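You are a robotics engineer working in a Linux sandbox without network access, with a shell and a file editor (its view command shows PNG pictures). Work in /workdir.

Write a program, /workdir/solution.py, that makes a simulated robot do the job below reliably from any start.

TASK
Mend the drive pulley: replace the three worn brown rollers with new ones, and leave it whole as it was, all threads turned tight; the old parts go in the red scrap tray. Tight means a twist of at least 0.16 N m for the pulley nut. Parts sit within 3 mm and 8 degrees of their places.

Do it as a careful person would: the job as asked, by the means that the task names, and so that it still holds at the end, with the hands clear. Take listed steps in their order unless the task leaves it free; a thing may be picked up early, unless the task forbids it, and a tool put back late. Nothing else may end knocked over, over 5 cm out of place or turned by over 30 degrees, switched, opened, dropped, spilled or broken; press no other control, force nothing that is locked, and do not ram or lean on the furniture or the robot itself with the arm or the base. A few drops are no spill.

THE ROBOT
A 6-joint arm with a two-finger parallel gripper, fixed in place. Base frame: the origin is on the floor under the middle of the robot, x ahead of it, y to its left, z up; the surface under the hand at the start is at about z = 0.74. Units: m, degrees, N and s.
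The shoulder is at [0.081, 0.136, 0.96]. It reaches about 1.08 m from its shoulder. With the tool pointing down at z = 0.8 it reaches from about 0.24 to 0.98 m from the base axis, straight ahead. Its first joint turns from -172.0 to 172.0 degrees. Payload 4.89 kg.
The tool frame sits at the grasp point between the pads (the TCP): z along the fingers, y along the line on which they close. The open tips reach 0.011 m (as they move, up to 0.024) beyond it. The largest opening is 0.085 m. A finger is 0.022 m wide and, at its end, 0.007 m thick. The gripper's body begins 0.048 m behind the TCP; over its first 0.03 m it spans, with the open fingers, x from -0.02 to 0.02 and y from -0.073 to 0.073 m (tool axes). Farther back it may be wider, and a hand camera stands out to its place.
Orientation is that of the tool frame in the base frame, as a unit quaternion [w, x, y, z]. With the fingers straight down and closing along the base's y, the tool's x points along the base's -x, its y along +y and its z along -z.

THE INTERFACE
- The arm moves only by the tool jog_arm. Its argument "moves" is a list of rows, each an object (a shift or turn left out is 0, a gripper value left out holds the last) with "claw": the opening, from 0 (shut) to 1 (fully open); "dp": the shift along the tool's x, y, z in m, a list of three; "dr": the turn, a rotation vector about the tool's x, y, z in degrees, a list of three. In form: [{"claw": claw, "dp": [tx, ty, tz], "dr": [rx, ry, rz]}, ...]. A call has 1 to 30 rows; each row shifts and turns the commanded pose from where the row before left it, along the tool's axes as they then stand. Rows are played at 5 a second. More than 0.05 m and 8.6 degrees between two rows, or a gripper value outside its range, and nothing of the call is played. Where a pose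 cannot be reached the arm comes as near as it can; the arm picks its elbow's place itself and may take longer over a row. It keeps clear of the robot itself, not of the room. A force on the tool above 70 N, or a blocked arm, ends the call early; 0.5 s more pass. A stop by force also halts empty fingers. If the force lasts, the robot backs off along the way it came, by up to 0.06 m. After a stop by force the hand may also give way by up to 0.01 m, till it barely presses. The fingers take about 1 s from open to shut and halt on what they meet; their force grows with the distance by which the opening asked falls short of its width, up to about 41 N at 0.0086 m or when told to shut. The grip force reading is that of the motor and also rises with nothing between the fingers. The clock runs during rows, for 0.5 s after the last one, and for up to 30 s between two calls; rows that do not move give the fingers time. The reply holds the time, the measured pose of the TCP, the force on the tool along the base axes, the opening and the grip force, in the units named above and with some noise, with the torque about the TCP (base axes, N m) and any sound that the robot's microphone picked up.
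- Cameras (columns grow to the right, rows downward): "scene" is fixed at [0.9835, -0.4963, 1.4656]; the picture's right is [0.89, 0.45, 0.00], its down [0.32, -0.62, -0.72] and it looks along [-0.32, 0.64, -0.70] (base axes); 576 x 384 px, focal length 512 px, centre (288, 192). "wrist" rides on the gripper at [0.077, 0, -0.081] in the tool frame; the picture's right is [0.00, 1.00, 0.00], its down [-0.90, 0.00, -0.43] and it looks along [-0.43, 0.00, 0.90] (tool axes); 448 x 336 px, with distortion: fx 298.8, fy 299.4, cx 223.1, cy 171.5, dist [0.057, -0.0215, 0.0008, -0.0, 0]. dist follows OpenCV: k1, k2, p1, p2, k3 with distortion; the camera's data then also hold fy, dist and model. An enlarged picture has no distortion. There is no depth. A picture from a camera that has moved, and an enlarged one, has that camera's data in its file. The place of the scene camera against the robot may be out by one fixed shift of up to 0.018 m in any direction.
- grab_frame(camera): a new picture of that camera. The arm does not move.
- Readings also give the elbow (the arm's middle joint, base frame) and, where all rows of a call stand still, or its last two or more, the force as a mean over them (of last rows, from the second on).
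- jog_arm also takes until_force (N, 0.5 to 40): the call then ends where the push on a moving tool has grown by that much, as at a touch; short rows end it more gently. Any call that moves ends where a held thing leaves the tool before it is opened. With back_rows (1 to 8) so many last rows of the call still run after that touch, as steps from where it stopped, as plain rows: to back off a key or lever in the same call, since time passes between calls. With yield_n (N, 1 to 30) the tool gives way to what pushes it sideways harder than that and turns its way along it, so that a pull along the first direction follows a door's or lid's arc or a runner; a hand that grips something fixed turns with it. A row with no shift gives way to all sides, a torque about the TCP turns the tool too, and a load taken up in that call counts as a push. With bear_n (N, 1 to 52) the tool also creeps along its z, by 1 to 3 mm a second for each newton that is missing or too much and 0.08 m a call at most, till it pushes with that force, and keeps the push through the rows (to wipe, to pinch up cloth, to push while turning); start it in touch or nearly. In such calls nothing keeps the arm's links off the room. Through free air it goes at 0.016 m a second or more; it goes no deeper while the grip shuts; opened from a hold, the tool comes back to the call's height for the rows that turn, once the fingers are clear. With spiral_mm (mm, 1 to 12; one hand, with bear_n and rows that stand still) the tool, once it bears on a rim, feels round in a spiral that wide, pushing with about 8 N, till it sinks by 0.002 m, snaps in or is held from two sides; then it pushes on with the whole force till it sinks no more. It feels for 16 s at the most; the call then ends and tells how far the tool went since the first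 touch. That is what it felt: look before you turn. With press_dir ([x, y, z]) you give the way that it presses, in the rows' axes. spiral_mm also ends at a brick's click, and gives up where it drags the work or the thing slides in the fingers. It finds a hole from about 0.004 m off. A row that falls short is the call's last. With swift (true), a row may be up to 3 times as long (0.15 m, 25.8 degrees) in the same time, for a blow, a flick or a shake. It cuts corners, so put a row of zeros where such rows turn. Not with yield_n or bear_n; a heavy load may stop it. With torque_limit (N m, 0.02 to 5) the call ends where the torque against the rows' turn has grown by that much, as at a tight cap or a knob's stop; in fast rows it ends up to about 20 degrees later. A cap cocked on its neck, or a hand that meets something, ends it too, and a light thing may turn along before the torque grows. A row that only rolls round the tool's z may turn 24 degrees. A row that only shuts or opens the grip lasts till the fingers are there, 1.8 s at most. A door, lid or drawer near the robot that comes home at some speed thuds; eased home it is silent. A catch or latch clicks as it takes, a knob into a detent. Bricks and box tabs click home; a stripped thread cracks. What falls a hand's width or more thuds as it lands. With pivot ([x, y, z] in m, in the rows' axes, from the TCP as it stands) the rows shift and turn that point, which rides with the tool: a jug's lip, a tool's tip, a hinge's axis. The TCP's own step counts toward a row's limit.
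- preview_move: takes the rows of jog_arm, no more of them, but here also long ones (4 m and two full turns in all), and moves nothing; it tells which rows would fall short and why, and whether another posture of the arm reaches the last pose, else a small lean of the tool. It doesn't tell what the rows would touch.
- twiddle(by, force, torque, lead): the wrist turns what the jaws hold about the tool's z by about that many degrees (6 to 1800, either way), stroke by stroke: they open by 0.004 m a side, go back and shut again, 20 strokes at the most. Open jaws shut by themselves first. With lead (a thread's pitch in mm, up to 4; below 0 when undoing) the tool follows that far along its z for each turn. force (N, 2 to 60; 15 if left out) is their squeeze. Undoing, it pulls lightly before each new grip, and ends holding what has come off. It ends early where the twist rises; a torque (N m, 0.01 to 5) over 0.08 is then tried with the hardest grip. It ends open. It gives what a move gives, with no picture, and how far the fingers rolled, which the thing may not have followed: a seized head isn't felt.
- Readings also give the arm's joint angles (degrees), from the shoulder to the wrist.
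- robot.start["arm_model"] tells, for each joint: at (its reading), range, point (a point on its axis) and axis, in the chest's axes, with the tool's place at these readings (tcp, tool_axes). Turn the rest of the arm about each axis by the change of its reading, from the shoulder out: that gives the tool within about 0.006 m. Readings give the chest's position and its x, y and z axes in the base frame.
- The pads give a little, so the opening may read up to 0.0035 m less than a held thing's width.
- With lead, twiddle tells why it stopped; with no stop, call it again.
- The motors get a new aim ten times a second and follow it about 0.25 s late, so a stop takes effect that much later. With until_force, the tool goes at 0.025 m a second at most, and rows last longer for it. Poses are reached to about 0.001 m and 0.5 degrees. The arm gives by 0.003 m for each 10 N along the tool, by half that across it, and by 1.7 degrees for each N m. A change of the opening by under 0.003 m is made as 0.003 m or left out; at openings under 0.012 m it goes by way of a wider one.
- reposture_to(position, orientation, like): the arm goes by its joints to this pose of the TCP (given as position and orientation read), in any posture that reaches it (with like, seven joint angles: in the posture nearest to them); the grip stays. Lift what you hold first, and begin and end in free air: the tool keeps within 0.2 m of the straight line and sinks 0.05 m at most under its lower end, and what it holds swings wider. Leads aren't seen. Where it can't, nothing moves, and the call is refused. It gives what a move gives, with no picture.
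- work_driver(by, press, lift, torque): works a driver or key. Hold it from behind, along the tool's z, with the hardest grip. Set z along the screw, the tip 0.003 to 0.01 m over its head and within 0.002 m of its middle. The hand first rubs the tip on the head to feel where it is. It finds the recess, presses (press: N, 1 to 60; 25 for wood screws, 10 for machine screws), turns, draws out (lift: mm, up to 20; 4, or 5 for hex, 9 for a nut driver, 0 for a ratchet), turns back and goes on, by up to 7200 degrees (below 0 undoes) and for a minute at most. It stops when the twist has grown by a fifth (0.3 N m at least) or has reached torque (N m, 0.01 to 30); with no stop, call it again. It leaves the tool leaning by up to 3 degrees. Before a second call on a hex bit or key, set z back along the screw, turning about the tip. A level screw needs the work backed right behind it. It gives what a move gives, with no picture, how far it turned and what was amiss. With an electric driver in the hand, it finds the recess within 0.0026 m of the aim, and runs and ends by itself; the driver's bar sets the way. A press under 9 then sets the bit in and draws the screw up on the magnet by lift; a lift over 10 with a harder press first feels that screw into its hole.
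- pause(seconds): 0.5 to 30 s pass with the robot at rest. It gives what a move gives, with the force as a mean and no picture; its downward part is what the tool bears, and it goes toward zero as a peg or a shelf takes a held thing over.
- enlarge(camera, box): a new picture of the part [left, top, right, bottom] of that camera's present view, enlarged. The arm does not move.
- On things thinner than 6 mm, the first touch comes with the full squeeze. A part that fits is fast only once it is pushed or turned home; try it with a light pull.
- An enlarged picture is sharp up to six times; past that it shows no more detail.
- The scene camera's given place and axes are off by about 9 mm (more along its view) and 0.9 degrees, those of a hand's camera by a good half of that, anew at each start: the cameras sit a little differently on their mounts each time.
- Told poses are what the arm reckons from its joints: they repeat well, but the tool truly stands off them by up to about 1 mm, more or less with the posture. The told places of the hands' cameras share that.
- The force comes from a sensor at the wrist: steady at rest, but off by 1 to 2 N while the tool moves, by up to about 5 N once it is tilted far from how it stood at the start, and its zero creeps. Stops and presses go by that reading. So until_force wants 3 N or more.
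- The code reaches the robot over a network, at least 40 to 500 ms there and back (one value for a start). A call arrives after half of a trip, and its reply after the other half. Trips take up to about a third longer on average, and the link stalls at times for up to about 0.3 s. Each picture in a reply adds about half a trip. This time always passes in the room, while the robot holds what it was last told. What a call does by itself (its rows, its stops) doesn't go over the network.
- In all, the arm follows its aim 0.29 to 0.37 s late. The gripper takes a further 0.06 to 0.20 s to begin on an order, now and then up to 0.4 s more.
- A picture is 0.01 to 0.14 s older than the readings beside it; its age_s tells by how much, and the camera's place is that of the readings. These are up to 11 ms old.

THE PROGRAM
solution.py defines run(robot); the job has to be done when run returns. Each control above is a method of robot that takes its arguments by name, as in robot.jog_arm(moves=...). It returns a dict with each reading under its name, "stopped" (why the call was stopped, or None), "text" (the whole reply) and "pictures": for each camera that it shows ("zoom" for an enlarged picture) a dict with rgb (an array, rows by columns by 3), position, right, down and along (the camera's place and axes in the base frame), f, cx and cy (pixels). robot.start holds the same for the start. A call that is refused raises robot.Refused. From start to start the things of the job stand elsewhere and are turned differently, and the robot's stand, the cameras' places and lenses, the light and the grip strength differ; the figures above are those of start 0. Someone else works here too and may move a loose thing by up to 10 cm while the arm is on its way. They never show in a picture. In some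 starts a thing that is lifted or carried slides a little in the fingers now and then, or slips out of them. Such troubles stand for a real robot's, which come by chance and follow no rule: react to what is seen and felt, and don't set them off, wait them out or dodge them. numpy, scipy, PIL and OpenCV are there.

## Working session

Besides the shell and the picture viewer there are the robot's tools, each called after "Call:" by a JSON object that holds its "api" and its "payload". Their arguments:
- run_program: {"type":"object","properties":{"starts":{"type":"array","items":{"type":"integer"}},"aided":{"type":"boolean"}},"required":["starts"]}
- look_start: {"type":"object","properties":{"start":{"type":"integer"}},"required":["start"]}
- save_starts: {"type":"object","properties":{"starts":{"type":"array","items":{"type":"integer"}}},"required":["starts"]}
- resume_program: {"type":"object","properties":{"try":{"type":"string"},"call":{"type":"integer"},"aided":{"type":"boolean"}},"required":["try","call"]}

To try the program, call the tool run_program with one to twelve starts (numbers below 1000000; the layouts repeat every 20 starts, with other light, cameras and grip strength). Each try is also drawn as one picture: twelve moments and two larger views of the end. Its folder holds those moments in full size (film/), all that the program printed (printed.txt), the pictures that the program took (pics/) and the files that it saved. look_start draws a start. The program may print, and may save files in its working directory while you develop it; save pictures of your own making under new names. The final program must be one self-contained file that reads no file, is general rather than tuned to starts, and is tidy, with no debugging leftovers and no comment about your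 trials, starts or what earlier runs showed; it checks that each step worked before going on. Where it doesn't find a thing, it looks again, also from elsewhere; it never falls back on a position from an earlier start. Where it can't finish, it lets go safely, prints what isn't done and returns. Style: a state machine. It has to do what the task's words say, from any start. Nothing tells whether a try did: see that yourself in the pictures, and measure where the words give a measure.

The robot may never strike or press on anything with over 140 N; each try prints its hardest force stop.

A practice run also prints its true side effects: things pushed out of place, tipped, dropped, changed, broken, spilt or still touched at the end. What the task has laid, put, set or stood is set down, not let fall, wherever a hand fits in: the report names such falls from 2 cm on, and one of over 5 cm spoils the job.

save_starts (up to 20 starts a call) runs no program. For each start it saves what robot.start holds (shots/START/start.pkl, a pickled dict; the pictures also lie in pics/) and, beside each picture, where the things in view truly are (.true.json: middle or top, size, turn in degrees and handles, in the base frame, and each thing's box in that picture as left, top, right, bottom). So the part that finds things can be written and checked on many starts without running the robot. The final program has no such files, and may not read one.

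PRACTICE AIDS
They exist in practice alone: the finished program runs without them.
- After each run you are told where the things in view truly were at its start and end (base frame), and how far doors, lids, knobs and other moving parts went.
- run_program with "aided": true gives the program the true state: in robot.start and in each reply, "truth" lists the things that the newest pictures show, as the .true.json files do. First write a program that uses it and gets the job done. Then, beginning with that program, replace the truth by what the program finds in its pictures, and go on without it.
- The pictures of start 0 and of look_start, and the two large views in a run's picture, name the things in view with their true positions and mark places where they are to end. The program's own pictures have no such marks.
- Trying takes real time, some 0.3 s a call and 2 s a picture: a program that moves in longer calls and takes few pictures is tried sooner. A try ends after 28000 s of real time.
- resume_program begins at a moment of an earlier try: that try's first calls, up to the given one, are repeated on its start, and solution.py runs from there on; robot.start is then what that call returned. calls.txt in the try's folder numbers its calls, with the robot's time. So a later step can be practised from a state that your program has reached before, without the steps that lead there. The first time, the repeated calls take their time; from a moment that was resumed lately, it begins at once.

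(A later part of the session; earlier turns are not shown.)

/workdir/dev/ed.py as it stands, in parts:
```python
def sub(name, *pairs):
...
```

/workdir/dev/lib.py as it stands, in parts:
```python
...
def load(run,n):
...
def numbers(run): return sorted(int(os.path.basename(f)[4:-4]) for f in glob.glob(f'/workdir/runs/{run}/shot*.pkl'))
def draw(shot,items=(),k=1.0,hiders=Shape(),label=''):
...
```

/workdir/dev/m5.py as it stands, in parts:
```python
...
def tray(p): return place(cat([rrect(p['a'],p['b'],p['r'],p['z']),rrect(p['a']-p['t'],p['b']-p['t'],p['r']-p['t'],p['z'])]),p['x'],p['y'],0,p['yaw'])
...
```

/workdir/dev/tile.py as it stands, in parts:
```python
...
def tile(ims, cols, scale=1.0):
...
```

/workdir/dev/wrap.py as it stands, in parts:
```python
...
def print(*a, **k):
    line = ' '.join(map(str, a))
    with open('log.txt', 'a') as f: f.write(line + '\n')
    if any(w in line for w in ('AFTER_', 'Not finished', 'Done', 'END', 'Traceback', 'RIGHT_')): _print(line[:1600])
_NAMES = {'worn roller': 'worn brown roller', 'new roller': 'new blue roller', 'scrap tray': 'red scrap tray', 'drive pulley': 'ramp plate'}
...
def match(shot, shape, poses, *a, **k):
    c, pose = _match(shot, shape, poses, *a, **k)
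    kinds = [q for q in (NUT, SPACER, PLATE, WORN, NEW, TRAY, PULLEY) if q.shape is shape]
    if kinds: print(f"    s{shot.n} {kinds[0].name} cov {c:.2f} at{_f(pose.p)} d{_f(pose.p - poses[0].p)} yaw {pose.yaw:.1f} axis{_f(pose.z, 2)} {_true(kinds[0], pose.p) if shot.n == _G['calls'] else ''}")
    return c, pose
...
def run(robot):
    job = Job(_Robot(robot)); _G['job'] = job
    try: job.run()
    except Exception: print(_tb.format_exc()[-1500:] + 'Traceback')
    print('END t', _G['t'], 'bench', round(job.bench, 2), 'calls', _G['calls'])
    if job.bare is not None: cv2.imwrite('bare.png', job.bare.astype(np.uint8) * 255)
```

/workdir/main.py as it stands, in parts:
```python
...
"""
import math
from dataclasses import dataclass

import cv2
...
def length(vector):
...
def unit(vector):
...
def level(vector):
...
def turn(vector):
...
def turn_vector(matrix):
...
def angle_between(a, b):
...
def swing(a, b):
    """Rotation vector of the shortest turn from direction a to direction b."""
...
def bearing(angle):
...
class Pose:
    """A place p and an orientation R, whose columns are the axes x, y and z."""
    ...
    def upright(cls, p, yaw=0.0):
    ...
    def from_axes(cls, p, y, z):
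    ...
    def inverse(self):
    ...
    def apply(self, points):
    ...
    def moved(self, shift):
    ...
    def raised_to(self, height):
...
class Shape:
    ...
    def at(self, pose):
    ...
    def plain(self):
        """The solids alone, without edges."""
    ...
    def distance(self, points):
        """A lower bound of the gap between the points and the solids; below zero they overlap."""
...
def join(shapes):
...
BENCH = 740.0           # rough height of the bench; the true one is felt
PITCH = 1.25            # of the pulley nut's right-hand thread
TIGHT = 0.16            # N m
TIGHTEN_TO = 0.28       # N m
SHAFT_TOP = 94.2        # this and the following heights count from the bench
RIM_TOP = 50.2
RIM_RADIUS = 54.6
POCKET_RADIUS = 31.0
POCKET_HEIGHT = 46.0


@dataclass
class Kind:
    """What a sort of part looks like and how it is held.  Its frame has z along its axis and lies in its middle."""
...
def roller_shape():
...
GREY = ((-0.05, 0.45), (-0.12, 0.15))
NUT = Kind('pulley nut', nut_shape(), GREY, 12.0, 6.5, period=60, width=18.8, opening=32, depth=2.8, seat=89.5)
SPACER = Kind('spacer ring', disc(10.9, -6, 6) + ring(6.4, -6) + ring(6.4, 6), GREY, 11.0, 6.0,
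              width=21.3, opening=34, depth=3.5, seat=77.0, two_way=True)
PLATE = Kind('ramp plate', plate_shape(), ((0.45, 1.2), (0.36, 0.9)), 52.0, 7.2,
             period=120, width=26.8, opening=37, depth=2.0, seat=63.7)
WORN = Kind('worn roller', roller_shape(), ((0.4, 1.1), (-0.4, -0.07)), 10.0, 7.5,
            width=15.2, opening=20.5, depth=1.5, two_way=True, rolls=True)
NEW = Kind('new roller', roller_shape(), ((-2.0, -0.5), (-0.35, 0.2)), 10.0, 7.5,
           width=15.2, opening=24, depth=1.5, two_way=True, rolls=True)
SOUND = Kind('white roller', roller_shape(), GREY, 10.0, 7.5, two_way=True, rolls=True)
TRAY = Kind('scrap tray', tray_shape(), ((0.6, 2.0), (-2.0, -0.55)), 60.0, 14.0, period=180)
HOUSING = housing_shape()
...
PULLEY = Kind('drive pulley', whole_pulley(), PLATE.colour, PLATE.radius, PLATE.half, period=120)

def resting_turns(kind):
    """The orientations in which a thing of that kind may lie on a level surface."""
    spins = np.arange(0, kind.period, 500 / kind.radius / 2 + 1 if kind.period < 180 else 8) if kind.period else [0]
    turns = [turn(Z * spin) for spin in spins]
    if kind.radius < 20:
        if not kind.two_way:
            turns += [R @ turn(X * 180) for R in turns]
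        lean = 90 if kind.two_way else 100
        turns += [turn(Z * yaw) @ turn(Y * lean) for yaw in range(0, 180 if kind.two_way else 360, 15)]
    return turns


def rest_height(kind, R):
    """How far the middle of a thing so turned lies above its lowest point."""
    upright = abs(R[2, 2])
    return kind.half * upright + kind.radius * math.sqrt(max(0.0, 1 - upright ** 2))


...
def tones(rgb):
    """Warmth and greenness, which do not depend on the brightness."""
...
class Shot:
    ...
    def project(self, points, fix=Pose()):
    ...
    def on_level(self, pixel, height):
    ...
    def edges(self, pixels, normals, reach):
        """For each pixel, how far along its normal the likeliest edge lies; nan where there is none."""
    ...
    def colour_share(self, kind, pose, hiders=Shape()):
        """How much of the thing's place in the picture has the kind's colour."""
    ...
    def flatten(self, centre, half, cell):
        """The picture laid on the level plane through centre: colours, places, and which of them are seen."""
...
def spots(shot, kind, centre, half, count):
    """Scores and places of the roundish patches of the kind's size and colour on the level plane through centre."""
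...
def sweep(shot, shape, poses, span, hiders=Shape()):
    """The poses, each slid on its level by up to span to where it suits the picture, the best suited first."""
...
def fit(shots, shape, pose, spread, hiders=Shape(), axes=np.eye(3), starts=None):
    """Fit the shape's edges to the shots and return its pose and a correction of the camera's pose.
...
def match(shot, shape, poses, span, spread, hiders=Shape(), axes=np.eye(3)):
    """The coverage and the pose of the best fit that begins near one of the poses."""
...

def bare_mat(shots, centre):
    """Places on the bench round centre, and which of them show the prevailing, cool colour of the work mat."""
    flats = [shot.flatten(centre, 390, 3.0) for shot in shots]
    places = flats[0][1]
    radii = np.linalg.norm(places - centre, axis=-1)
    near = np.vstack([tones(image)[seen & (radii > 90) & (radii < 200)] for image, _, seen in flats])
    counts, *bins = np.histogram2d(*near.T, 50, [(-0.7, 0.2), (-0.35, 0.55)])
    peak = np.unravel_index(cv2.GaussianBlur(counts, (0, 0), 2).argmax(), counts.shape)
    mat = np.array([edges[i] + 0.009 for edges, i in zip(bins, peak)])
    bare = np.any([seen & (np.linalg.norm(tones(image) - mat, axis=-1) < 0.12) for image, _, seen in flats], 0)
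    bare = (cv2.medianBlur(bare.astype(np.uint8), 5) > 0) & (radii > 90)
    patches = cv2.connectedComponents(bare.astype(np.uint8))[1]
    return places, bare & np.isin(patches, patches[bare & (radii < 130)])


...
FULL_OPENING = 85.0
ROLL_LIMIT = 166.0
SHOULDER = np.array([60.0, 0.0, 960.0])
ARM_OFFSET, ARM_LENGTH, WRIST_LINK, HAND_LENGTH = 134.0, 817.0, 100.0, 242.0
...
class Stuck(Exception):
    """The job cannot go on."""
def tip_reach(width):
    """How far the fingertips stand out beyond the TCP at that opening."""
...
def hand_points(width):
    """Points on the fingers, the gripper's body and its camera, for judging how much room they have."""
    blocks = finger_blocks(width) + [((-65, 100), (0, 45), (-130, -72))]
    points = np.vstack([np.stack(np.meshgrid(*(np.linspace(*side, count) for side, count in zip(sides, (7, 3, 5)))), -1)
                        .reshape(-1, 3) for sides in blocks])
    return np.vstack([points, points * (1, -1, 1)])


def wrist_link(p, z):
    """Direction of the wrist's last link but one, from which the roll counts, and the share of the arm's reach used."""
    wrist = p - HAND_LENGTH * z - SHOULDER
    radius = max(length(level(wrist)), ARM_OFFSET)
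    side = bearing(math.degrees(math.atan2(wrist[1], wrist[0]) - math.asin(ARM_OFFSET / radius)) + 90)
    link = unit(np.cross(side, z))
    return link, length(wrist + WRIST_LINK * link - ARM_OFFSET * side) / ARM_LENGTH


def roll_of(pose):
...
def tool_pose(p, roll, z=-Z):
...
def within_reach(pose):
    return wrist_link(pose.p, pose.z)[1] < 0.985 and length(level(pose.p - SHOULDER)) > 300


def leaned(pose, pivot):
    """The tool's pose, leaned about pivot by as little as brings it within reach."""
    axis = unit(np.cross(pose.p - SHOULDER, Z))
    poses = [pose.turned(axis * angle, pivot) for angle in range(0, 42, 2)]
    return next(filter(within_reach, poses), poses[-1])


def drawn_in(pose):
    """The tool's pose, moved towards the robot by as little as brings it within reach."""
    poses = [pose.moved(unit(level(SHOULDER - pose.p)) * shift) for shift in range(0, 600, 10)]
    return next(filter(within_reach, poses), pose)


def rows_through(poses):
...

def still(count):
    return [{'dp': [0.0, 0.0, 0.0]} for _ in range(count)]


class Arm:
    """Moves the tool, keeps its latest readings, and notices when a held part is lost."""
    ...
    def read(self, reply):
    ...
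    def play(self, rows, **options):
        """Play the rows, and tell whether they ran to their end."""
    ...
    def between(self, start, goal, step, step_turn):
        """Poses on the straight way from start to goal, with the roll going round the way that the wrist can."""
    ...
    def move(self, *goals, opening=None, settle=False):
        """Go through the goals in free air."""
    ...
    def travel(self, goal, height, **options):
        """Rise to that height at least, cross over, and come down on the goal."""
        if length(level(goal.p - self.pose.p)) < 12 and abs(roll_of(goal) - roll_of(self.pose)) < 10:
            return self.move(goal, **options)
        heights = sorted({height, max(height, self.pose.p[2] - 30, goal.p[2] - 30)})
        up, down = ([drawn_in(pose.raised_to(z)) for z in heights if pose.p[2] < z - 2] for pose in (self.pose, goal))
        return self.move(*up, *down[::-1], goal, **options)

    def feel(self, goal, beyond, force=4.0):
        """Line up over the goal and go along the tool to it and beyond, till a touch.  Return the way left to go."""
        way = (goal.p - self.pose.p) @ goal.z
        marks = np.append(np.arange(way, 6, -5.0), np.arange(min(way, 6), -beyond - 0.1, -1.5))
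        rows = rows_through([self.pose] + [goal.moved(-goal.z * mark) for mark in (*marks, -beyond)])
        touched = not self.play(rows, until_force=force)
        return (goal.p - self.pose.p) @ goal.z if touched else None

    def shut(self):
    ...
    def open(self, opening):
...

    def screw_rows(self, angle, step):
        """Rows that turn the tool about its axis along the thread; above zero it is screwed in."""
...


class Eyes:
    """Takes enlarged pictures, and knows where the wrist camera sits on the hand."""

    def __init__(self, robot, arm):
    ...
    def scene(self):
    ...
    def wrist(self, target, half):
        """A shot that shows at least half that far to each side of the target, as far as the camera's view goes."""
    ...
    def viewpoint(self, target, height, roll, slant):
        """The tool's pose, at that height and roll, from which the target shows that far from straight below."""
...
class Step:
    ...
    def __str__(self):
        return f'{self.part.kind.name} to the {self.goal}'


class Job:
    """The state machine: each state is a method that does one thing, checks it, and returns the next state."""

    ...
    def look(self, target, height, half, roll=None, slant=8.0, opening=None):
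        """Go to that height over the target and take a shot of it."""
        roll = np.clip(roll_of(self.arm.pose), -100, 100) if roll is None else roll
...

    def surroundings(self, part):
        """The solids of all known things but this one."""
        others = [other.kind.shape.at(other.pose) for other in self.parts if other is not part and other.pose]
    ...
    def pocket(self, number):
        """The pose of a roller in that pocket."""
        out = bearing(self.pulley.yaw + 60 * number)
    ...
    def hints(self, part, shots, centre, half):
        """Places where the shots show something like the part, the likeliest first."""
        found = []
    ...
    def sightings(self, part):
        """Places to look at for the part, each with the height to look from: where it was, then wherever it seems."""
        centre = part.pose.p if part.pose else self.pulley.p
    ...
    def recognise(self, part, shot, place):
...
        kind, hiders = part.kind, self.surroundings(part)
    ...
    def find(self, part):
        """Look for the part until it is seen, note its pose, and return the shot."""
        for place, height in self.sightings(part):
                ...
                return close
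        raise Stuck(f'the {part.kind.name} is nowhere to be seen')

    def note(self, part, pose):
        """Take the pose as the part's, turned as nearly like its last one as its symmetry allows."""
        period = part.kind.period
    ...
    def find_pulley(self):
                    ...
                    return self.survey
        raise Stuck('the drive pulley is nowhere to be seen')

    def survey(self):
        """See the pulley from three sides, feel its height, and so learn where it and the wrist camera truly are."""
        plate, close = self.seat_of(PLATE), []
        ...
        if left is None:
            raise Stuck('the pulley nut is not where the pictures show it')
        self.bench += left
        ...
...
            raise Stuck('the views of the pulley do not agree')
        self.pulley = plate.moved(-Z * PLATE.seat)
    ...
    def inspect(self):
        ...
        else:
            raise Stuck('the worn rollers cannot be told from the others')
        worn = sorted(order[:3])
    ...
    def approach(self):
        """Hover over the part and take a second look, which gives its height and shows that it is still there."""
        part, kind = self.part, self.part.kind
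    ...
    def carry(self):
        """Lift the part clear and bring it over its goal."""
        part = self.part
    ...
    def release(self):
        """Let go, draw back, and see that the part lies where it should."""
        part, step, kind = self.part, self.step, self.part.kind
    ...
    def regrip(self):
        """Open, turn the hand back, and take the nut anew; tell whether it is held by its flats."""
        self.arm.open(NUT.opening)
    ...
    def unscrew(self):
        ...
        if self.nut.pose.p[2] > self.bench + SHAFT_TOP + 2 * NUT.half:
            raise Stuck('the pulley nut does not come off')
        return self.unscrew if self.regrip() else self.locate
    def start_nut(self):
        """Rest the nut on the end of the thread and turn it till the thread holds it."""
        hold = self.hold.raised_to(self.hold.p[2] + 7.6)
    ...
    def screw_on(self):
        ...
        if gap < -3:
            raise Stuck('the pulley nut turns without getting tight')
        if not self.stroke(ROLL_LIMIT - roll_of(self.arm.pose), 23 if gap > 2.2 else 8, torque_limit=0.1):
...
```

View /tmp/a.png

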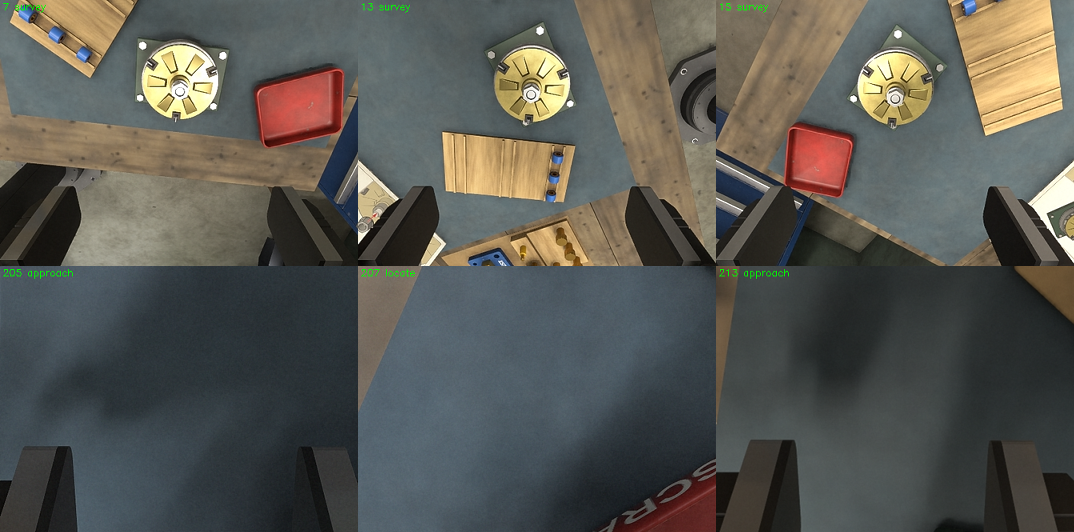

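```bash
cd /workdir; for s in 2 5 6 8; do grep -E "feel left (7\.[248]|8\.2)" -B4 -A9 runs/014_start$s/log.txt | grep -E "cov|feel|jog1[0-9]" | cut -c1-150; echo; done; grep "PLACE new" -A12 runs/014_start6/log.txt | grep -E "feel|cov" | cut -c1-150; grep -n "c229 START_NUT" -A22 runs/014_start8/log.txt | cut -c1-130
```

```text
      c125 t257.0 jog10 p[546.4 -599.8 854.6] j7 29.5 F[-0.9 0.4 -0.2] Tz 0.0 w 20.8 
    s126 worn roller cov 0.97 at[546.4 -599.6 786.1] d[0.5 0.5 0.0] yaw 89.8 axis[1.00 -0.00 0.00] err[1.4 1.4 0.1] yaw -90 tilt 90
      c127 t260.6 jog14 p[545.7 -599.7 816.2] j7 29.1 F[-0.8 -0.2 -0.3] Tz -0.02 w 20.8 stopped in row 11: the force on the tool changed by as much as
    feel left 7.4 off[-0.7 -0.1 7.4] F -0.3
    s130 worn roller cov 1.00 at[546.3 -599.5 786.1] d[-0.0 0.1 0.0] yaw 89.8 axis[1.00 -0.00 0.00] err[1.3 1.5 0.1] yaw -90 tilt 90
      c131 t267.6 jog14 p[545.8 -599.4 809.0] j7 29.5 F[-1.1 -0.2 -0.6] Tz 0.0 w 20.8 
    feel left None off[-0.5 0.1 0.2] F -0.6

      c125 t235.1 jog10 p[545.3 -400.3 853.7] j7 38.5 F[0.0 1.5 -0.8] Tz 0.01 w 20.8 
    s126 worn roller cov 1.00 at[544.9 -400.7 785.9] d[-0.1 0.5 0.0] yaw 89.7 axis[1.00 -0.00 0.00] err[-0.1 0.3 -0.1] yaw -90 tilt 90
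      c127 t238.1 jog14 p[545.1 -400.6 816.8] j7 38.6 F[0.8 1.5 -0.3] Tz -0.01 w 20.8 stopped in row 11: the force on the tool changed by as much as w
    feel left 8.2 off[0.2 0.1 8.2] F -0.3
    s130 worn roller cov 0.93 at[544.9 -400.7 785.9] d[-0.0 -0.0 0.0] yaw 89.6 axis[1.00 -0.01 0.00] err[-0.1 0.3 -0.1] yaw -90 tilt 90
      c131 t244.4 jog14 p[545.1 -400.6 809.0] j7 38.7 F[0.5 1.2 0.2] Tz 0.01 w 20.8 
    feel left None off[0.2 0.1 0.4] F 0.2

      c113 t207.8 jog11 p[618.0 -504.7 854.2] j7 -22.6 F[-0.6 -0.1 0.4] Tz 0.01 w 20.8 
    s114 worn roller cov 1.00 at[618.6 -504.2 785.3] d[0.2 0.1 -0.0] yaw -29.6 axis[-0.49 -0.87 -0.00] err[0.6 -0.2 -0.7] yaw 150 tilt 90
      c115 t210.9 jog15 p[618.6 -504.6 815.2] j7 -22.5 F[-0.2 0.1 -0.1] Tz 0.01 w 20.8 stopped in row 11: the force on the tool changed by as much as 
    feel left 7.2 off[-0.0 -0.4 7.2] F -0.1
    s118 worn roller cov 1.00 at[618.6 -504.1 785.3] d[-0.0 0.1 0.0] yaw -29.6 axis[-0.49 -0.87 -0.00] err[0.6 -0.1 -0.7] yaw 150 tilt 90
      c119 t216.9 jog14 p[618.8 -504.3 808.1] j7 -22.6 F[2.1 -0.9 0.7] Tz 0.06 w 20.8 
    feel left None off[0.2 -0.2 0.1] F 0.7

      c101 t209.2 jog14 p[523.3 -554.3 855.6] j7 89.4 F[0.6 0.0 0.4] Tz 0.0 w 20.7 
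    s102 worn roller cov 1.00 at[522.5 -554.2 786.0] d[-0.2 0.3 0.0] yaw -150.3 axis[-0.49 0.87 -0.00] err[0.5 -0.2 0.0] yaw 30 tilt 90
      c103 t212.9 jog15 p[522.4 -554.4 816.5] j7 89.3 F[0.2 0.1 0.4] Tz 0.04 w 20.7 stopped in row 11: the force on the tool changed by as much as was
    feel left 7.8 off[-0.1 -0.2 7.8] F 0.4
    s106 worn roller cov 1.00 at[522.7 -554.0 786.0] d[0.2 0.2 0.0] yaw -150.3 axis[-0.49 0.87 -0.00] err[0.7 -0.0 0.0] yaw 30 tilt 90
      c107 t220.1 jog14 p[522.7 -555.0 808.7] j7 90.0 F[-0.1 0.0 0.1] Tz 0.02 w 20.7 
    feel left None off[0.0 -1.0 -0.0] F 0.1

    s150 new roller cov 0.97 at[672.2 -504.6 814.1] d[0.3 -0.6 -0.0] yaw -21.0 axis[-0.50 0.87 -0.00] err[1.2 -0.6 -0.9] yaw 174 tilt 92
    feel left -0.1 off[0.5 -0.7 -0.1] F 0.6
    s154 new roller cov 1.00 at[672.0 -503.7 785.3] d[-0.6 1.2 0.0] yaw 139.8 axis[-0.51 0.86 0.01] err[-0.0 0.3 -0.7] yaw -150 tilt 90
    s157 new roller cov 0.81 at[754.1 -404.1 749.4] d[-0.1 5.0 2.6] yaw -79.4 axis[-0.18 0.98 -0.01] err[1.1 0.9 -6.6] yaw -170 tilt 90
    s164 new roller cov 0.67 at[618.9 -504.6 814.1] d[0.2 0.1 0.0] yaw -178.6 axis[0.49 0.87 -0.00] err[0.9 -0.6 -1.9] yaw -128 tilt 89
    feel left -1.1 off[0.0 -0.1 -1.1] F 0.7
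    s168 new roller cov 1.00 at[618.8 -504.6 785.3] d[0.3 -0.3 0.0] yaw 100.5 axis[0.49 0.87 0.01] err[0.8 0.4 -0.7] yaw 150 tilt 90
    s171 new roller cov 0.83 at[769.4 -493.5 749.3] d[-1.7 -4.7 2.4] yaw -79.5 axis[-0.18 0.98 -0.01] err[1.4 -1.5 -6.7] yaw -170 tilt 90
    s178 new roller cov 1.00 at[646.0 -550.6 813.8] d[0.5 0.8 -0.0] yaw 120.8 axis[1.00 0.01 -0.00] err[-0.0 0.4 -0.2] yaw 39 tilt 93
    feel left 6.6 off[0.3 -0.2 6.6] F 0.0
    feel left 1.2 off[0.2 0.4 1.2] F 0.8
    s184 new roller cov 0.84 at[647.0 -550.8 785.3] d[1.3 -1.2 0.0] yaw -12.0 axis[1.00 0.00 0.02] err[1.0 0.2 -0.7] yaw 90 tilt 90
343:465s c229 START_NUT pulley nut to the pulley w 18.8 z 868.6 roll -123 F -0.1 T 0.02
344-      c230 t468.3 jog9 p[495.9 -568.4 857.3] j7 -122.5 F[1.5 -0.1 0.1] Tz 0.03 w 18.8 stopped in row 9: the force on the tool 
345-    feel left -1.0 off[-0.2 0.8 -1.0] F 0.1
346-      c231 t469.5 jog1 p[495.9 -568.4 857.3] j7 -122.4 F[1.0 0.3 2.8] Tz 0.03 w 18.8 
347-      c232 t474.5 jog20 p[495.2 -568.5 856.2] j7 166.2 F[-2.4 0.0 5.5] Tz 0.05 w 18.8 
348-      c233 t475.8 jog2 p[495.2 -568.5 856.2] j7 166.3 F[-2.6 -1.5 1.9] Tz 0.05 w 18.8 
349-      c234 t477.1 jog2 p[495.2 -568.5 856.2] j7 166.3 F[-2.4 -2.6 -2.3] Tz 0.05 w 18.8 
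350-      c235 t482.1 jog20 p[497.1 -568.9 870.2] j7 -122.5 F[0.7 -0.5 1.1] Tz 0.01 w 18.8 
351-      c236 t484.6 jog10 p[495.4 -569.7 860.2] j7 -122.9 F[0.6 0.9 0.1] Tz 0.04 w 18.8 stopped in row 8: the force on the tool 
352-    feel left 1.9 off[-0.2 0.3 1.9] F 0.1
353-      c237 t485.8 jog1 p[495.5 -569.6 860.0] j7 -122.9 F[0.5 1.4 1.9] Tz 0.03 w 18.8 
354-      c238 t490.8 jog20 p[495.2 -568.8 857.1] j7 166.4 F[-0.7 4.2 0.3] Tz 0.05 w 18.8 
355-      c239 t492.1 jog2 p[495.2 -568.8 857.1] j7 166.5 F[-0.6 3.1 -3.7] Tz 0.05 w 18.8 
356-      c240 t493.3 jog1 p[495.2 -568.8 857.1] j7 166.5 F[-0.8 4.2 0.5] Tz 0.05 w 18.8 
357-      c241 t495.3 jog1 p[495.2 -568.8 857.2] j7 166.6 F[0.8 -0.2 0.1] Tz 0.03 w 32.5 
358-      c242 t499.3 jog14 p[496.1 -571.6 858.2] j7 -134.6 F[0.5 -0.5 0.1] Tz 0.02 w 32.5 
359-      c243 t500.9 jog1 p[495.0 -571.0 858.5] j7 -134.6 F[-3.2 1.3 1.1] Tz 0.02 w 18.8 
360-501s c243 SCREW_ON pulley nut to the pulley w 18.8 z 858.5 roll -135 F 1.1 T 0.02
361-      c244 t504.7 jog14 p[496.6 -571.0 857.3] j7 166.0 F[1.5 2.4 0.0] Tz 0.02 w 18.8 
362-      c245 t506.2 jog1 p[495.7 -571.7 857.3] j7 166.0 F[0.3 -0.1 0.3] Tz 0.02 w 32.5 
363-      c246 t510.2 jog14 p[496.5 -570.0 858.3] j7 -133.5 F[0.8 -0.2 0.2] Tz 0.02 w 32.5 
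364-      c247 t511.9 jog1 p[495.4 -569.5 858.4] j7 -133.4 F[-2.1 1.0 0.6] Tz 0.01 w 19.2 
365-512s c247 SCREW_ON pulley nut to the pulley w 19.2 z 858.4 roll -134 F 0.6 T 0.01
```

```bash
cd /workdir/dev; python3 - <<'E'
from lib import *
import re
ims=[]
for s,pat in ((2,'7.4'),(5,'8.2'),(6,'7.2'),(8,'7.8')):
    L=open(f'/workdir/runs/014_start{s}/log.txt').read().split('\n')
    i=[k for k,l in enumerate(L) if 'feel left '+pat in l][0]
    n=[int(re.match(r'\s+s(\d+)',l)[1]) for l in L[:i] if re.match(r'\s+s(\d+)',l)][-1]
    sh=load(f'014_start{s}',n); ims.append(draw(sh,k=1))
for s in (5,6):
    sh=[load(f'014_start{s}',n) for n in numbers(f'014_start{s}')]; sh=[q for q in sh if q.d['state']=='inspect'][0]; ims.append(draw(sh))
cv2.imwrite('/tmp/a.png',tile(ims,3,0.95))
E
```

```text
(no output)
```

View /tmp/a.png

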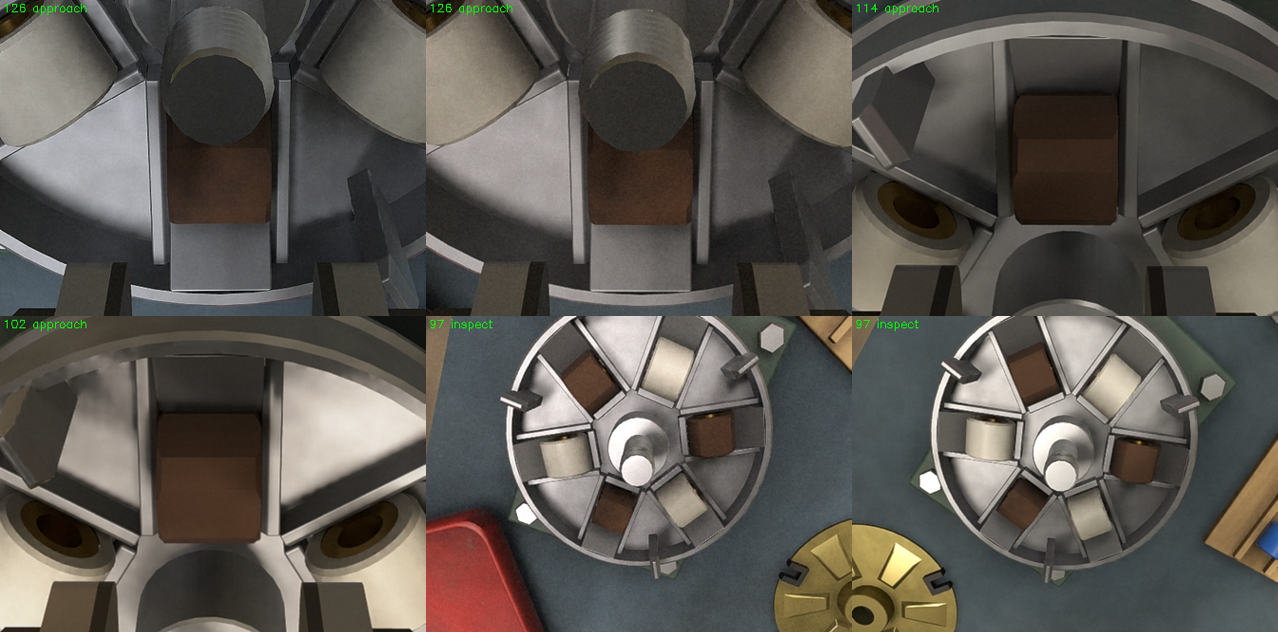

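```bash
cd /workdir/dev; cp -r ../src ../src_v014; cat > ../src/e_job.py <<'E'

# ----------------------------------------------------------------------------------------------------------- the job

HIGH, LOW, TRAVEL = 320.0, 160.0, 136.0     # heights of the TCP over the bench: overview, close view, carrying
ON_A_LEVEL = (6, 6, 0, 0, 0, 10)            # how far a pose may be off: shifts and turns along x, y and z
LYING = (6, 6, 3, 3, 3, 10)
ANYWHERE = (6, 6, 15, 12, 12, 12)
FAINT, SEEN, SURE = 0.4, 0.65, 0.8          # coverage needed of a thing where it is expected, elsewhere, beyond doubt
TRIES = 10                                  # at one step
SETBACKS = 6                                # bumps and failed checks in all


@dataclass(eq=False)
class Part:
    kind: Kind
    pose: Pose = None           # where it was last seen or set down
    seat: Pose = None           # its place on the pulley
    seated: bool = False
    spot: np.ndarray = None     # the place on the mat that is kept for it


@dataclass(eq=False)
class Step:
    part: Part
    goal: str                   # 'mat', 'tray' or 'pulley'
    tries: int = 0
    misses: tuple = ()          # the tool's poses in which the fingers did not get the part

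    def __str__(self):
        return f'{self.part.kind.name} to the {self.goal}'


@dataclass
class Hold:
    tool: Pose
    cost: float = 0.0
    width: float = 0.0          # of the part between the fingers
    opening: float = 0.0
    aside: float = None         # if the part cannot be fitted from this hold: the tilt at which it is set down anew


def holds_on(kind, pose):
    """The ways to take a part: as it is fitted, or so as to bring it nearer or to topple it the right way up."""
    def hold(y, z, tilt, width, depth):
        tool = Pose.from_axes(pose.p, y, z).turned(y * tilt)
        return tool.moved(-tool.z * (tip_reach(width) - depth))

    if kind.rolls:
        axes = [(y, unit(y * y[2] - Z)) for y in (pose.z, -pose.z)]
    else:
        z = pose.z if kind.two_way and pose.z[2] < 0 else -pose.z
        z = -Z if angle_between(z, -Z) < 6 else z
        axes = [(unit(np.cross(z, pose.R @ bearing(spin))), z) for spin in np.arange(90, 450, kind.period or 30)]
    for y, z in axes if misfit(kind, pose.z) < (40 if kind.radius < 20 else 65) else ():
        for tilt in 0, 15, -15, 28, -28:
            if kind.rolls:
                tool = hold(y, z, tilt, kind.width, kind.depth)
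                for shift in 0, 2.5, -2.5:
                    yield Hold(tool.moved(tool.x * shift), 10 * abs(tilt) + 4 * abs(shift), kind.width, kind.opening)
            else:
                tool = hold(y, z, tilt, kind.width, kind.depth - abs(tilt) / 7)
                yield Hold(tool, 20 * abs(tilt), kind.width, kind.opening, tilt or None)
    if kind.radius < 20:
        across = unit(np.cross(Z, pose.z))
        for y in (across, -across) if abs(pose.z[2]) < 0.9 else map(bearing, range(0, 360, 30)):
            for tilt, aside in (0, 0), (25, 25), (-25, -25), (-25, 45), (0, 48), (45, -25):
                after = misfit(kind, turn(y * (aside - tilt)) @ pose.z)
                if after < topple_angle(kind) - 8 or after < misfit(kind, pose.z) - 65 > 90:
                    tool = hold(y, -Z, tilt, 2 * kind.radius, 1.5)
                    yield Hold(tool, 300 + 2 * abs(tilt) + 3 * after, 2 * kind.radius, 2 * kind.radius + 9, aside)


class Job:
    """The state machine: each state is a method that does one thing, checks it, and returns the next state."""

    def __init__(self, robot):
        self.robot = robot
        self.arm = Arm(robot)
        self.eyes = Eyes(robot, self.arm)
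        self.bench = BENCH
        self.pulley = None
        self.mat = None
        self.overviews = []
        self.nut, self.spacer, self.plate, self.tray = (Part(kind) for kind in (NUT, SPACER, PLATE, TRAY))
        self.parts = [self.nut, self.spacer, self.plate, self.tray]
        self.rollers, self.scrapped = [], []    # those that belong in the pulley, and those that are in the tray
        self.steps = [Step(part, 'mat') for part in (self.nut, self.spacer, self.plate)]
        self.stage = 'opening the pulley'
        self.then = self.inspect                # the state that follows the steps
        self.setbacks = 0
        self.threaded = True                    # the nut is on its thread
        self.first_shot = None                  # the shot in which the present part was found
        self.hold = None                        # how it is taken
        self.held = None                        # its pose in the tool's frame
        self.aim = None                         # the tool's pose for setting it down
        self.idle_push = 0.0                    # the force reading with nothing touched

    def run(self):
        state = self.find_pulley
        while state:
            try:
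                state = state()
            except Slipped:
                state = self.after_slip
            except Bumped:
                state = self.after_bump
            except (Stuck, self.robot.Refused) as reason:
                state = self.give_up(reason)

    @property
    def step(self):
        return self.steps[0]

    @property
    def part(self):
        return self.steps[0].part

    def count_try(self):
        self.step.tries += 1
        if self.step.tries > TRIES:
            raise Stuck(f'too many tries at bringing the {self.step}')

    def count_setback(self, what):
        self.setbacks += 1
        if self.setbacks > SETBACKS:
            raise Stuck(what)

    # ------------------------------------------------------------------------------------------------- what is where

    def look(self, target, height, half, roll=None, slant=8.0, opening=None):
        """Go to that height over the target and take a shot of it."""
        roll = np.clip(roll_of(self.arm.pose), -100, 100) if roll is None else roll
        view = self.eyes.viewpoint(target, self.bench + height, roll, slant)
        self.arm.travel(view, self.bench + TRAVEL, opening=opening, settle=True)
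        return self.eyes.wrist(target, half)

    def surroundings(self, part):
        """The solids of all known things but this one."""
        others = [other.kind.shape.at(other.pose) for other in self.parts if other is not part and other.pose]
        return join([HOUSING.at(self.pulley), *others]).plain()

    def pocket(self, number):
        """The pose of a roller in that pocket."""
        out = bearing(self.pulley.yaw + 60 * number)
        return Pose.from_axes(self.pulley.p + POCKET_RADIUS * out + POCKET_HEIGHT * Z, Z, np.cross(Z, out))

    def over_pulley(self, place, margin=0.0):
        return length(level(place - self.pulley.p)) < RIM_RADIUS + margin

    def in_tray(self, place):
        return np.all(np.abs(self.tray.pose.inverse().apply(place)) < (60, 50, 12))

    def taken(self, place, part):
        """Whether another small part is known to be at that place."""
        return any(length(other.pose.p - place) < 11 for other in self.parts
                   if other is not part and other.pose and max(other.kind.radius, part.kind.radius) < 20)

    def free_spot(self, part):
        others = [other for other in self.parts if other is not part]
        filled = [(other.pose.p, 1.4 * other.kind.radius) for other in others if other.pose]
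        filled += [(other.spot, 1.4 * other.kind.radius) for other in others if other.spot is not None]
        for place in self.mat.free_places(part.kind.radius + 8, filled):
            if within_reach(tool_pose(place + Z * 60, 0)):
                return place
        raise Stuck(f'there is no room on the mat for the {part.kind.name}')

    def hints(self, part, shots, centre, half):
        """Places where the shots show something like the part, the likeliest first."""
        kind, found = part.kind, []
        for shot in shots:
            found += spots(shot, kind, np.append(centre[:2], self.bench + kind.half + 4), half, 8)
        for i, (score, place) in enumerate(found):
            shot = shots[0] if len(shots) == 1 else None
            raised = shot.on_level(shot.project(place), place[2] + RIM_TOP) if shot else place
            if shot and part is not self.tray and self.over_pulley(raised):
                found[i] = score, raised
        places = []
        for _, place in sorted(found, key=lambda spot: -spot[0]):
            new = all(length(place - other) > 1.5 * kind.radius for other in places)
            if new and not self.taken(place, part) and self.mat.near(place):
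                places.append(place)
        return places

    def sightings(self, part):
        """Places to look at for the part, each with the height to look from: where it was, then wherever it seems."""
        centre = part.pose.p if part.pose else self.pulley.p
        if part.pose:
            yield centre, TRAVEL if part.kind.radius < 20 else LOW + 36
        else:
            yield from ((place, HIGH) for place in self.hints(part, self.overviews, centre, 360)[:2])
        for roll, half in (0, 140), (0, 400), (120, 400), (-120, 400):
            shot = self.look(centre, HIGH, half, roll, 20, FULL_OPENING)
            yield from ((place, HIGH) for place in self.hints(part, [shot], centre, half)[:3])
        yield from ((place, HIGH) for place in self.hints(part, [self.eyes.scene()], self.pulley.p, 500)[:3])

    def candidates(self, part, shot, place):
        """Coverage, pose and shot for each thing near that place that may be the part."""
        kind, hiders = part.kind, self.surroundings(part)
        if part.pose and length(part.pose.p - place) < 1:
            yield *match(shot, kind.shape, [part.pose], 5, ON_A_LEVEL, hiders), shot
        for spot in self.hints(part, [shot], place, kind.radius + 30)[:2]:
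            close = self.eyes.wrist(spot, 1.4 * kind.radius + 10)
            floor, span = spot[2] - kind.half - 4, 4 + kind.radius / 4
            for turns, spread in (resting_turns(kind), LYING), (leaning_turns(kind), ANYWHERE):
                poses = [Pose(close.on_level(close.project(spot), floor + rest_height(kind, R)), R) for R in turns]
                coverage, pose = match(close, kind.shape, poses, span, spread, hiders)
                if coverage > FAINT:
                    poses = [Pose(pose.p, pose.R @ R) for R in spins(kind)]
                    yield *match(close, kind.shape, poses, 2, spread, hiders), close

    def recognise(self, part, shot, place):
        """If the part shows near that place, note its pose and return the shot that shows it best."""
        best = SEEN, None, None
        for coverage, pose, close in self.candidates(part, shot, place):
            if coverage > best[0] and close.colour_share(part.kind, pose) > 0.15 and not self.taken(pose.p, part):
                best = coverage + 0.05, pose, close
                if coverage > SURE:
                    break
        if best[1]:
            self.note(part, best[1])
        return best[2]

    def find(self, part):
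        """Look for the part until it is seen, note its pose, and return the shot."""
        for place, height in self.sightings(part):
            shot = self.recognise(part, self.look(place, height, part.kind.radius + 35), place)
            if shot:
                return shot
        raise Stuck(f'the {part.kind.name} is nowhere to be seen')

    def note(self, part, pose):
        """Take the pose as the part's, turned as nearly like its last one as its symmetry allows."""
        period = part.kind.period
        if part.pose and period:
            options = [Pose(pose.p, pose.R @ turn(Z * spin)) for spin in np.arange(0, 360, period)]
            pose = min(options, key=lambda option: angle_between(option.x, part.pose.x))
        if part is self.tray:
            for roller in self.scrapped:
                roller.pose = pose * part.pose.inverse() * roller.pose
        part.pose = pose

    def sits(self, part, pose):
        return length(pose.p - part.seat.p) < 3 and length(np.cross(pose.z, part.seat.z)) < math.sin(math.radians(7))

    def feel_top(self):
        """Touch the top of the nut, and tell how much higher it is than expected."""
        touch = tool_pose(self.pulley.p + Z * (NUT.seat + NUT.half + tip_reach(0)), 0)
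        self.arm.travel(touch.moved(Z * 22), self.bench + TRAVEL, opening=0)
        left = self.arm.feel(touch, 10, force=3.0)
        self.arm.move(touch.moved(Z * 25))
        if left is None:
            raise Stuck('the pulley nut is not where the pictures show it')
        return left

    # ------------------------------------------------------------------------------------------------------ the stages

    def find_pulley(self):
        middle = np.append(SHOULDER[:2], self.bench + PLATE.seat)
        guesses = [place for _, place in spots(self.eyes.scene(), PULLEY, middle, 950, 3)]
        for guess in guesses + [middle + 650 * bearing(angle) for angle in (0, -30, 30, -60, 60, -90, 90)]:
            shot = self.look(guess, HIGH, 300, 0, 20, FULL_OPENING)
            for _, place in spots(shot, PULLEY, guess, 300, 2):
                close = self.look(place, HIGH, 80, 0, 20)
                rough = sweep(close, PULLEY.shape, [Pose(place)], 25)[0]
                coverage, pose = match(close, PULLEY.shape, [Pose(rough.p, R) for R in spins(PULLEY)], 5, LYING)
                if coverage > SEEN - 0.1:
                    self.pulley = Pose.upright(np.append(pose.p[:2], self.bench), pose.yaw)
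                    return self.survey
        raise Stuck('the drive pulley is nowhere to be seen')

    def survey(self):
        """See the pulley from three sides, feel its height, and so learn where it and the wrist camera truly are."""
        plate, close, self.overviews = self.pulley.moved(Z * PLATE.seat), [], []
        for roll, heights in (120, (HIGH, LOW)), (-120, (LOW, HIGH)), (0, (HIGH, LOW)):
            for height in heights:
                shot = self.look(plate.p, height, 300 if height == HIGH else 68, roll, 15 if height == HIGH else 24)
                (self.overviews if height == HIGH else close).append(shot)
        shots, spread = close + self.overviews, (20, 20, 0, 0, 0, 5, 6, 6, 6, 1, 1, 1)
        starts = [match(shot, PULLEY.shape, [plate], 20, LYING)[1] for shot in shots]
        self.pulley = fit(shots, PULLEY.shape, plate, spread, starts=starts)[0].moved(-Z * PLATE.seat)
        self.bench += self.feel_top()
        plate, fix = fit(shots, PULLEY.shape, self.pulley.raised_to(self.bench + PLATE.seat), spread, starts=starts)
        for shot in shots:
            shot.camera *= fix
        if min(shot.coverage(PULLEY.shape, plate) for shot in close) < FAINT:
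            self.count_setback('the views of the pulley do not agree')
            return self.find_pulley
        self.eyes.fix *= fix
        self.pulley = plate.moved(-Z * PLATE.seat)
        self.mat = Mat(self.overviews, self.pulley.p)
        for part in self.plate, self.spacer, self.nut:
            part.pose = part.seat = self.pulley.moved(Z * part.kind.seat)
            part.seated, part.spot = True, self.free_spot(part)
        self.nut.pose = match(close[-1], NUT.shape, [Pose(self.nut.seat.p, R) for R in spins(NUT)], 1, ON_A_LEVEL)[1]
        return self.next_step

    def look_inside(self, roll):
        return self.look(self.pulley.p + Z * POCKET_HEIGHT, LOW, 68, roll, 10, FULL_OPENING)

    def inspect(self):
        """Look into the open pulley, find the worn rollers and the tray, and plan the exchange."""
        for roll in None, 60, -60:
            shot, hiders = self.look_inside(roll), HOUSING.at(self.pulley).plain()
            shares = [shot.colour_share(WORN, self.pocket(number), hiders) for number in range(6)]
            order = np.argsort(shares)[::-1]
            if shares[order[2]] > 2 * shares[order[3]] + 0.1:
                break
        else:
            raise Stuck('the worn rollers cannot be told from the others')
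        self.find(self.tray)
        worn, sound = ([Part(kind, seat, seat, True) for seat in map(self.pocket, sorted(numbers))]
                       for kind, numbers in ((WORN, order[:3]), (SOUND, order[3:])))
        new = [Part(NEW, seat=roller.seat) for roller in worn]
        self.parts += worn + sound + new
        self.rollers = sound + new
        self.steps = [Step(roller, 'tray') for roller in worn] + [Step(roller, 'pulley') for roller in new]
        self.stage, self.then = 'changing the rollers', self.check_rollers
        return self.next_step

    def check_rollers(self):
        """See that all six rollers lie in their pockets, and plan the closing."""
        astray = self.rollers
        for roll in None, 60, -60:
            shot = self.look_inside(roll)
            fits = [match(shot, one.kind.shape, [one.seat], 3, ON_A_LEVEL, self.surroundings(one)) for one in astray]
            astray = [one for one, (coverage, pose) in zip(astray, fits) if coverage < FAINT or not self.sits(one, pose)]
            if not astray:
                self.steps = [Step(part, 'pulley') for part in (self.plate, self.spacer, self.nut)]
                self.stage, self.then = 'closing the pulley', self.check_all
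                return self.next_step
        self.count_setback('a roller does not stay in its pocket')
        for roller in astray:
            roller.seated = False
            self.steps.append(Step(roller, 'pulley'))
        return self.next_step

    def check_all(self):
        """Feel that the nut stands as low as it did at first, and see that the worn rollers are still in the tray."""
        self.stage = 'checking the work'
        if self.feel_top() > 1.5:
            self.steps = [Step(self.nut, 'mat'), Step(self.nut, 'pulley')]
        else:
            shot = self.find(self.tray)
            for roller in [one for one in self.scrapped if not self.recognise(one, shot, one.pose.p)]:
                self.find(roller)
            self.steps = [Step(roller, 'tray') for roller in self.scrapped if not self.in_tray(roller.pose.p)]
            self.scrapped = [roller for roller in self.scrapped if self.in_tray(roller.pose.p)]
        if not self.steps:
            return self.finish
        self.count_setback('the work does not pass its check')
        return self.next_step

    def next_step(self):
        return self.locate if self.steps else self.then

    def step_done(self):
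        self.steps.pop(0)
        return self.next_step

    # --------------------------------------------------------------------------------------------------- taking a part

    def roomiest(self, holds, opening, roll=0.0):
        """Of the holds that the arm can get to, the cheapest, counting also roll and lack of room for the hand."""
        around, best, lowest = self.surroundings(self.part), None, math.inf

        def room(hold, tool):
            points = tool.apply(hand_points(hold.opening or opening))
            return min(around.distance(points), points[:, 2].min() - self.bench, 3.0)

        holds = [hold for hold in holds if abs(roll_of(hold.tool)) < ROLL_LIMIT and within_reach(hold.tool)]
        for cost, hold in sorted(((hold.cost + abs(roll_of(hold.tool) - roll), hold) for hold in holds), key=lambda c: c[0]):
            if cost < lowest:
                cost += 60 * (3.0 - room(hold, hold.tool))
                if cost < lowest and room(hold, self.hover(hold.tool)) > 1:
                    best, lowest = hold, cost
        if not best:
            raise Stuck(f'the hand has no room to bring the {self.step}')
        return best

    def hover(self, tool):
        """The tool's pose drawn back along its axis, to where the fingers are clear of the part and of the shaft."""
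        back = 30.0
        if self.over_pulley(tool.p):
            back = max(back, min(70.0, self.bench + SHAFT_TOP + 26 - tool.p[2]))
        return tool.moved(-tool.z * back)

    def best_hold(self, roll=None):
        """The hold to use on the present part; the threaded nut is taken so as to leave the wrist a long stroke."""
        part = self.part
        holds = [hold for hold in holds_on(part.kind, part.pose) if hold.aside is None or not part.seated]
        for hold in holds:
            hold.cost += sum(100 for miss in self.step.misses if length(miss.p - hold.tool.p) < 4
                             and abs(miss.y @ hold.tool.y) > 0.95)
        if roll is None and part is self.nut and self.threaded:
            roll = ROLL_LIMIT if self.step.goal == 'mat' else -ROLL_LIMIT
        return self.roomiest(holds, 0, roll or 0.0)

    def line_up(self, tool, opening=None):
        """Get onto the line along which the tool goes to that pose."""
        here = self.arm.pose
        over = tool.moved(-tool.z * np.clip((tool.p - here.p) @ tool.z, 20, 70))
        wider = opening and abs(opening - self.arm.width) > 2.5
        if wider or length(over.p - here.p) > 4 or length(turn_vector(over.R.T @ here.R)) > 4:
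            self.arm.travel(over, self.bench + TRAVEL, opening=opening if wider else None)

    def locate(self):
        self.count_try()
        self.first_shot = None if self.part.seated else self.find(self.part)
        return self.approach

    def approach(self):
        """Hover over the part and take a second look, which gives its height and shows that it is still there."""
        part, kind = self.part, self.part.kind
        hold = self.best_hold()
        self.arm.travel(self.hover(hold.tool), self.bench + TRAVEL, opening=hold.opening, settle=True)
        shot, hiders = self.eyes.wrist(part.pose.p, kind.radius + 14), self.surroundings(part)
        if part.seated:
            coverage, pose = match(shot, kind.shape, [part.pose], 3, ON_A_LEVEL, hiders)
            if part is self.nut:
                pose = Pose(part.pose.p, pose.R)
        else:
            own = match(shot, kind.shape, [part.pose], 10, LYING, hiders)[1]
            shots = [self.first_shot, shot]
            pose = fit(shots, kind.shape, part.pose, ANYWHERE, hiders, starts=[part.pose, own])[0]
            coverage = min(view.coverage(kind.shape, pose, hiders) for view in shots)
        if coverage < (FAINT if part.seated else SEEN - 0.1):
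            part.seated = part is self.nut and self.threaded
            return self.locate
        self.note(part, pose)
        self.hold = self.best_hold(roll_of(hold.tool))
        return self.grasp

    def close_on_part(self):
        """Shut the fingers, and tell whether they have the part as planned."""
        kind, width = self.part.kind, self.hold.width
        self.idle_push = self.arm.push
        self.arm.shut()
        if not width - (1.5 if width == kind.width else 6) < self.arm.width < width + 1.5:
            self.arm.open(max(self.hold.opening, self.arm.width + 5))
            return False
        self.arm.grip = self.arm.width
        held = self.arm.pose.inverse() * self.part.pose
        axis = Y * np.sign(held.z[1]) if kind.rolls and width == kind.width else held.z * (1, 0, 1)
        self.held = held.moved(-Y * held.p[1]).turned(swing(held.z, axis))
        return True

    def grasp(self):
        part, tool = self.part, self.hold.tool
        self.line_up(tool, self.hold.opening)
        left = self.arm.feel(tool, 0)
        if (left is None or left < (2.5 if part.seated else 3.5)) and self.close_on_part():
            if part is self.nut and self.threaded:
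                return self.unscrew if self.step.goal == 'mat' else self.screw_on
            return self.carry
        self.step.misses += (tool,)
        self.arm.move(self.hover(tool))
        return self.locate

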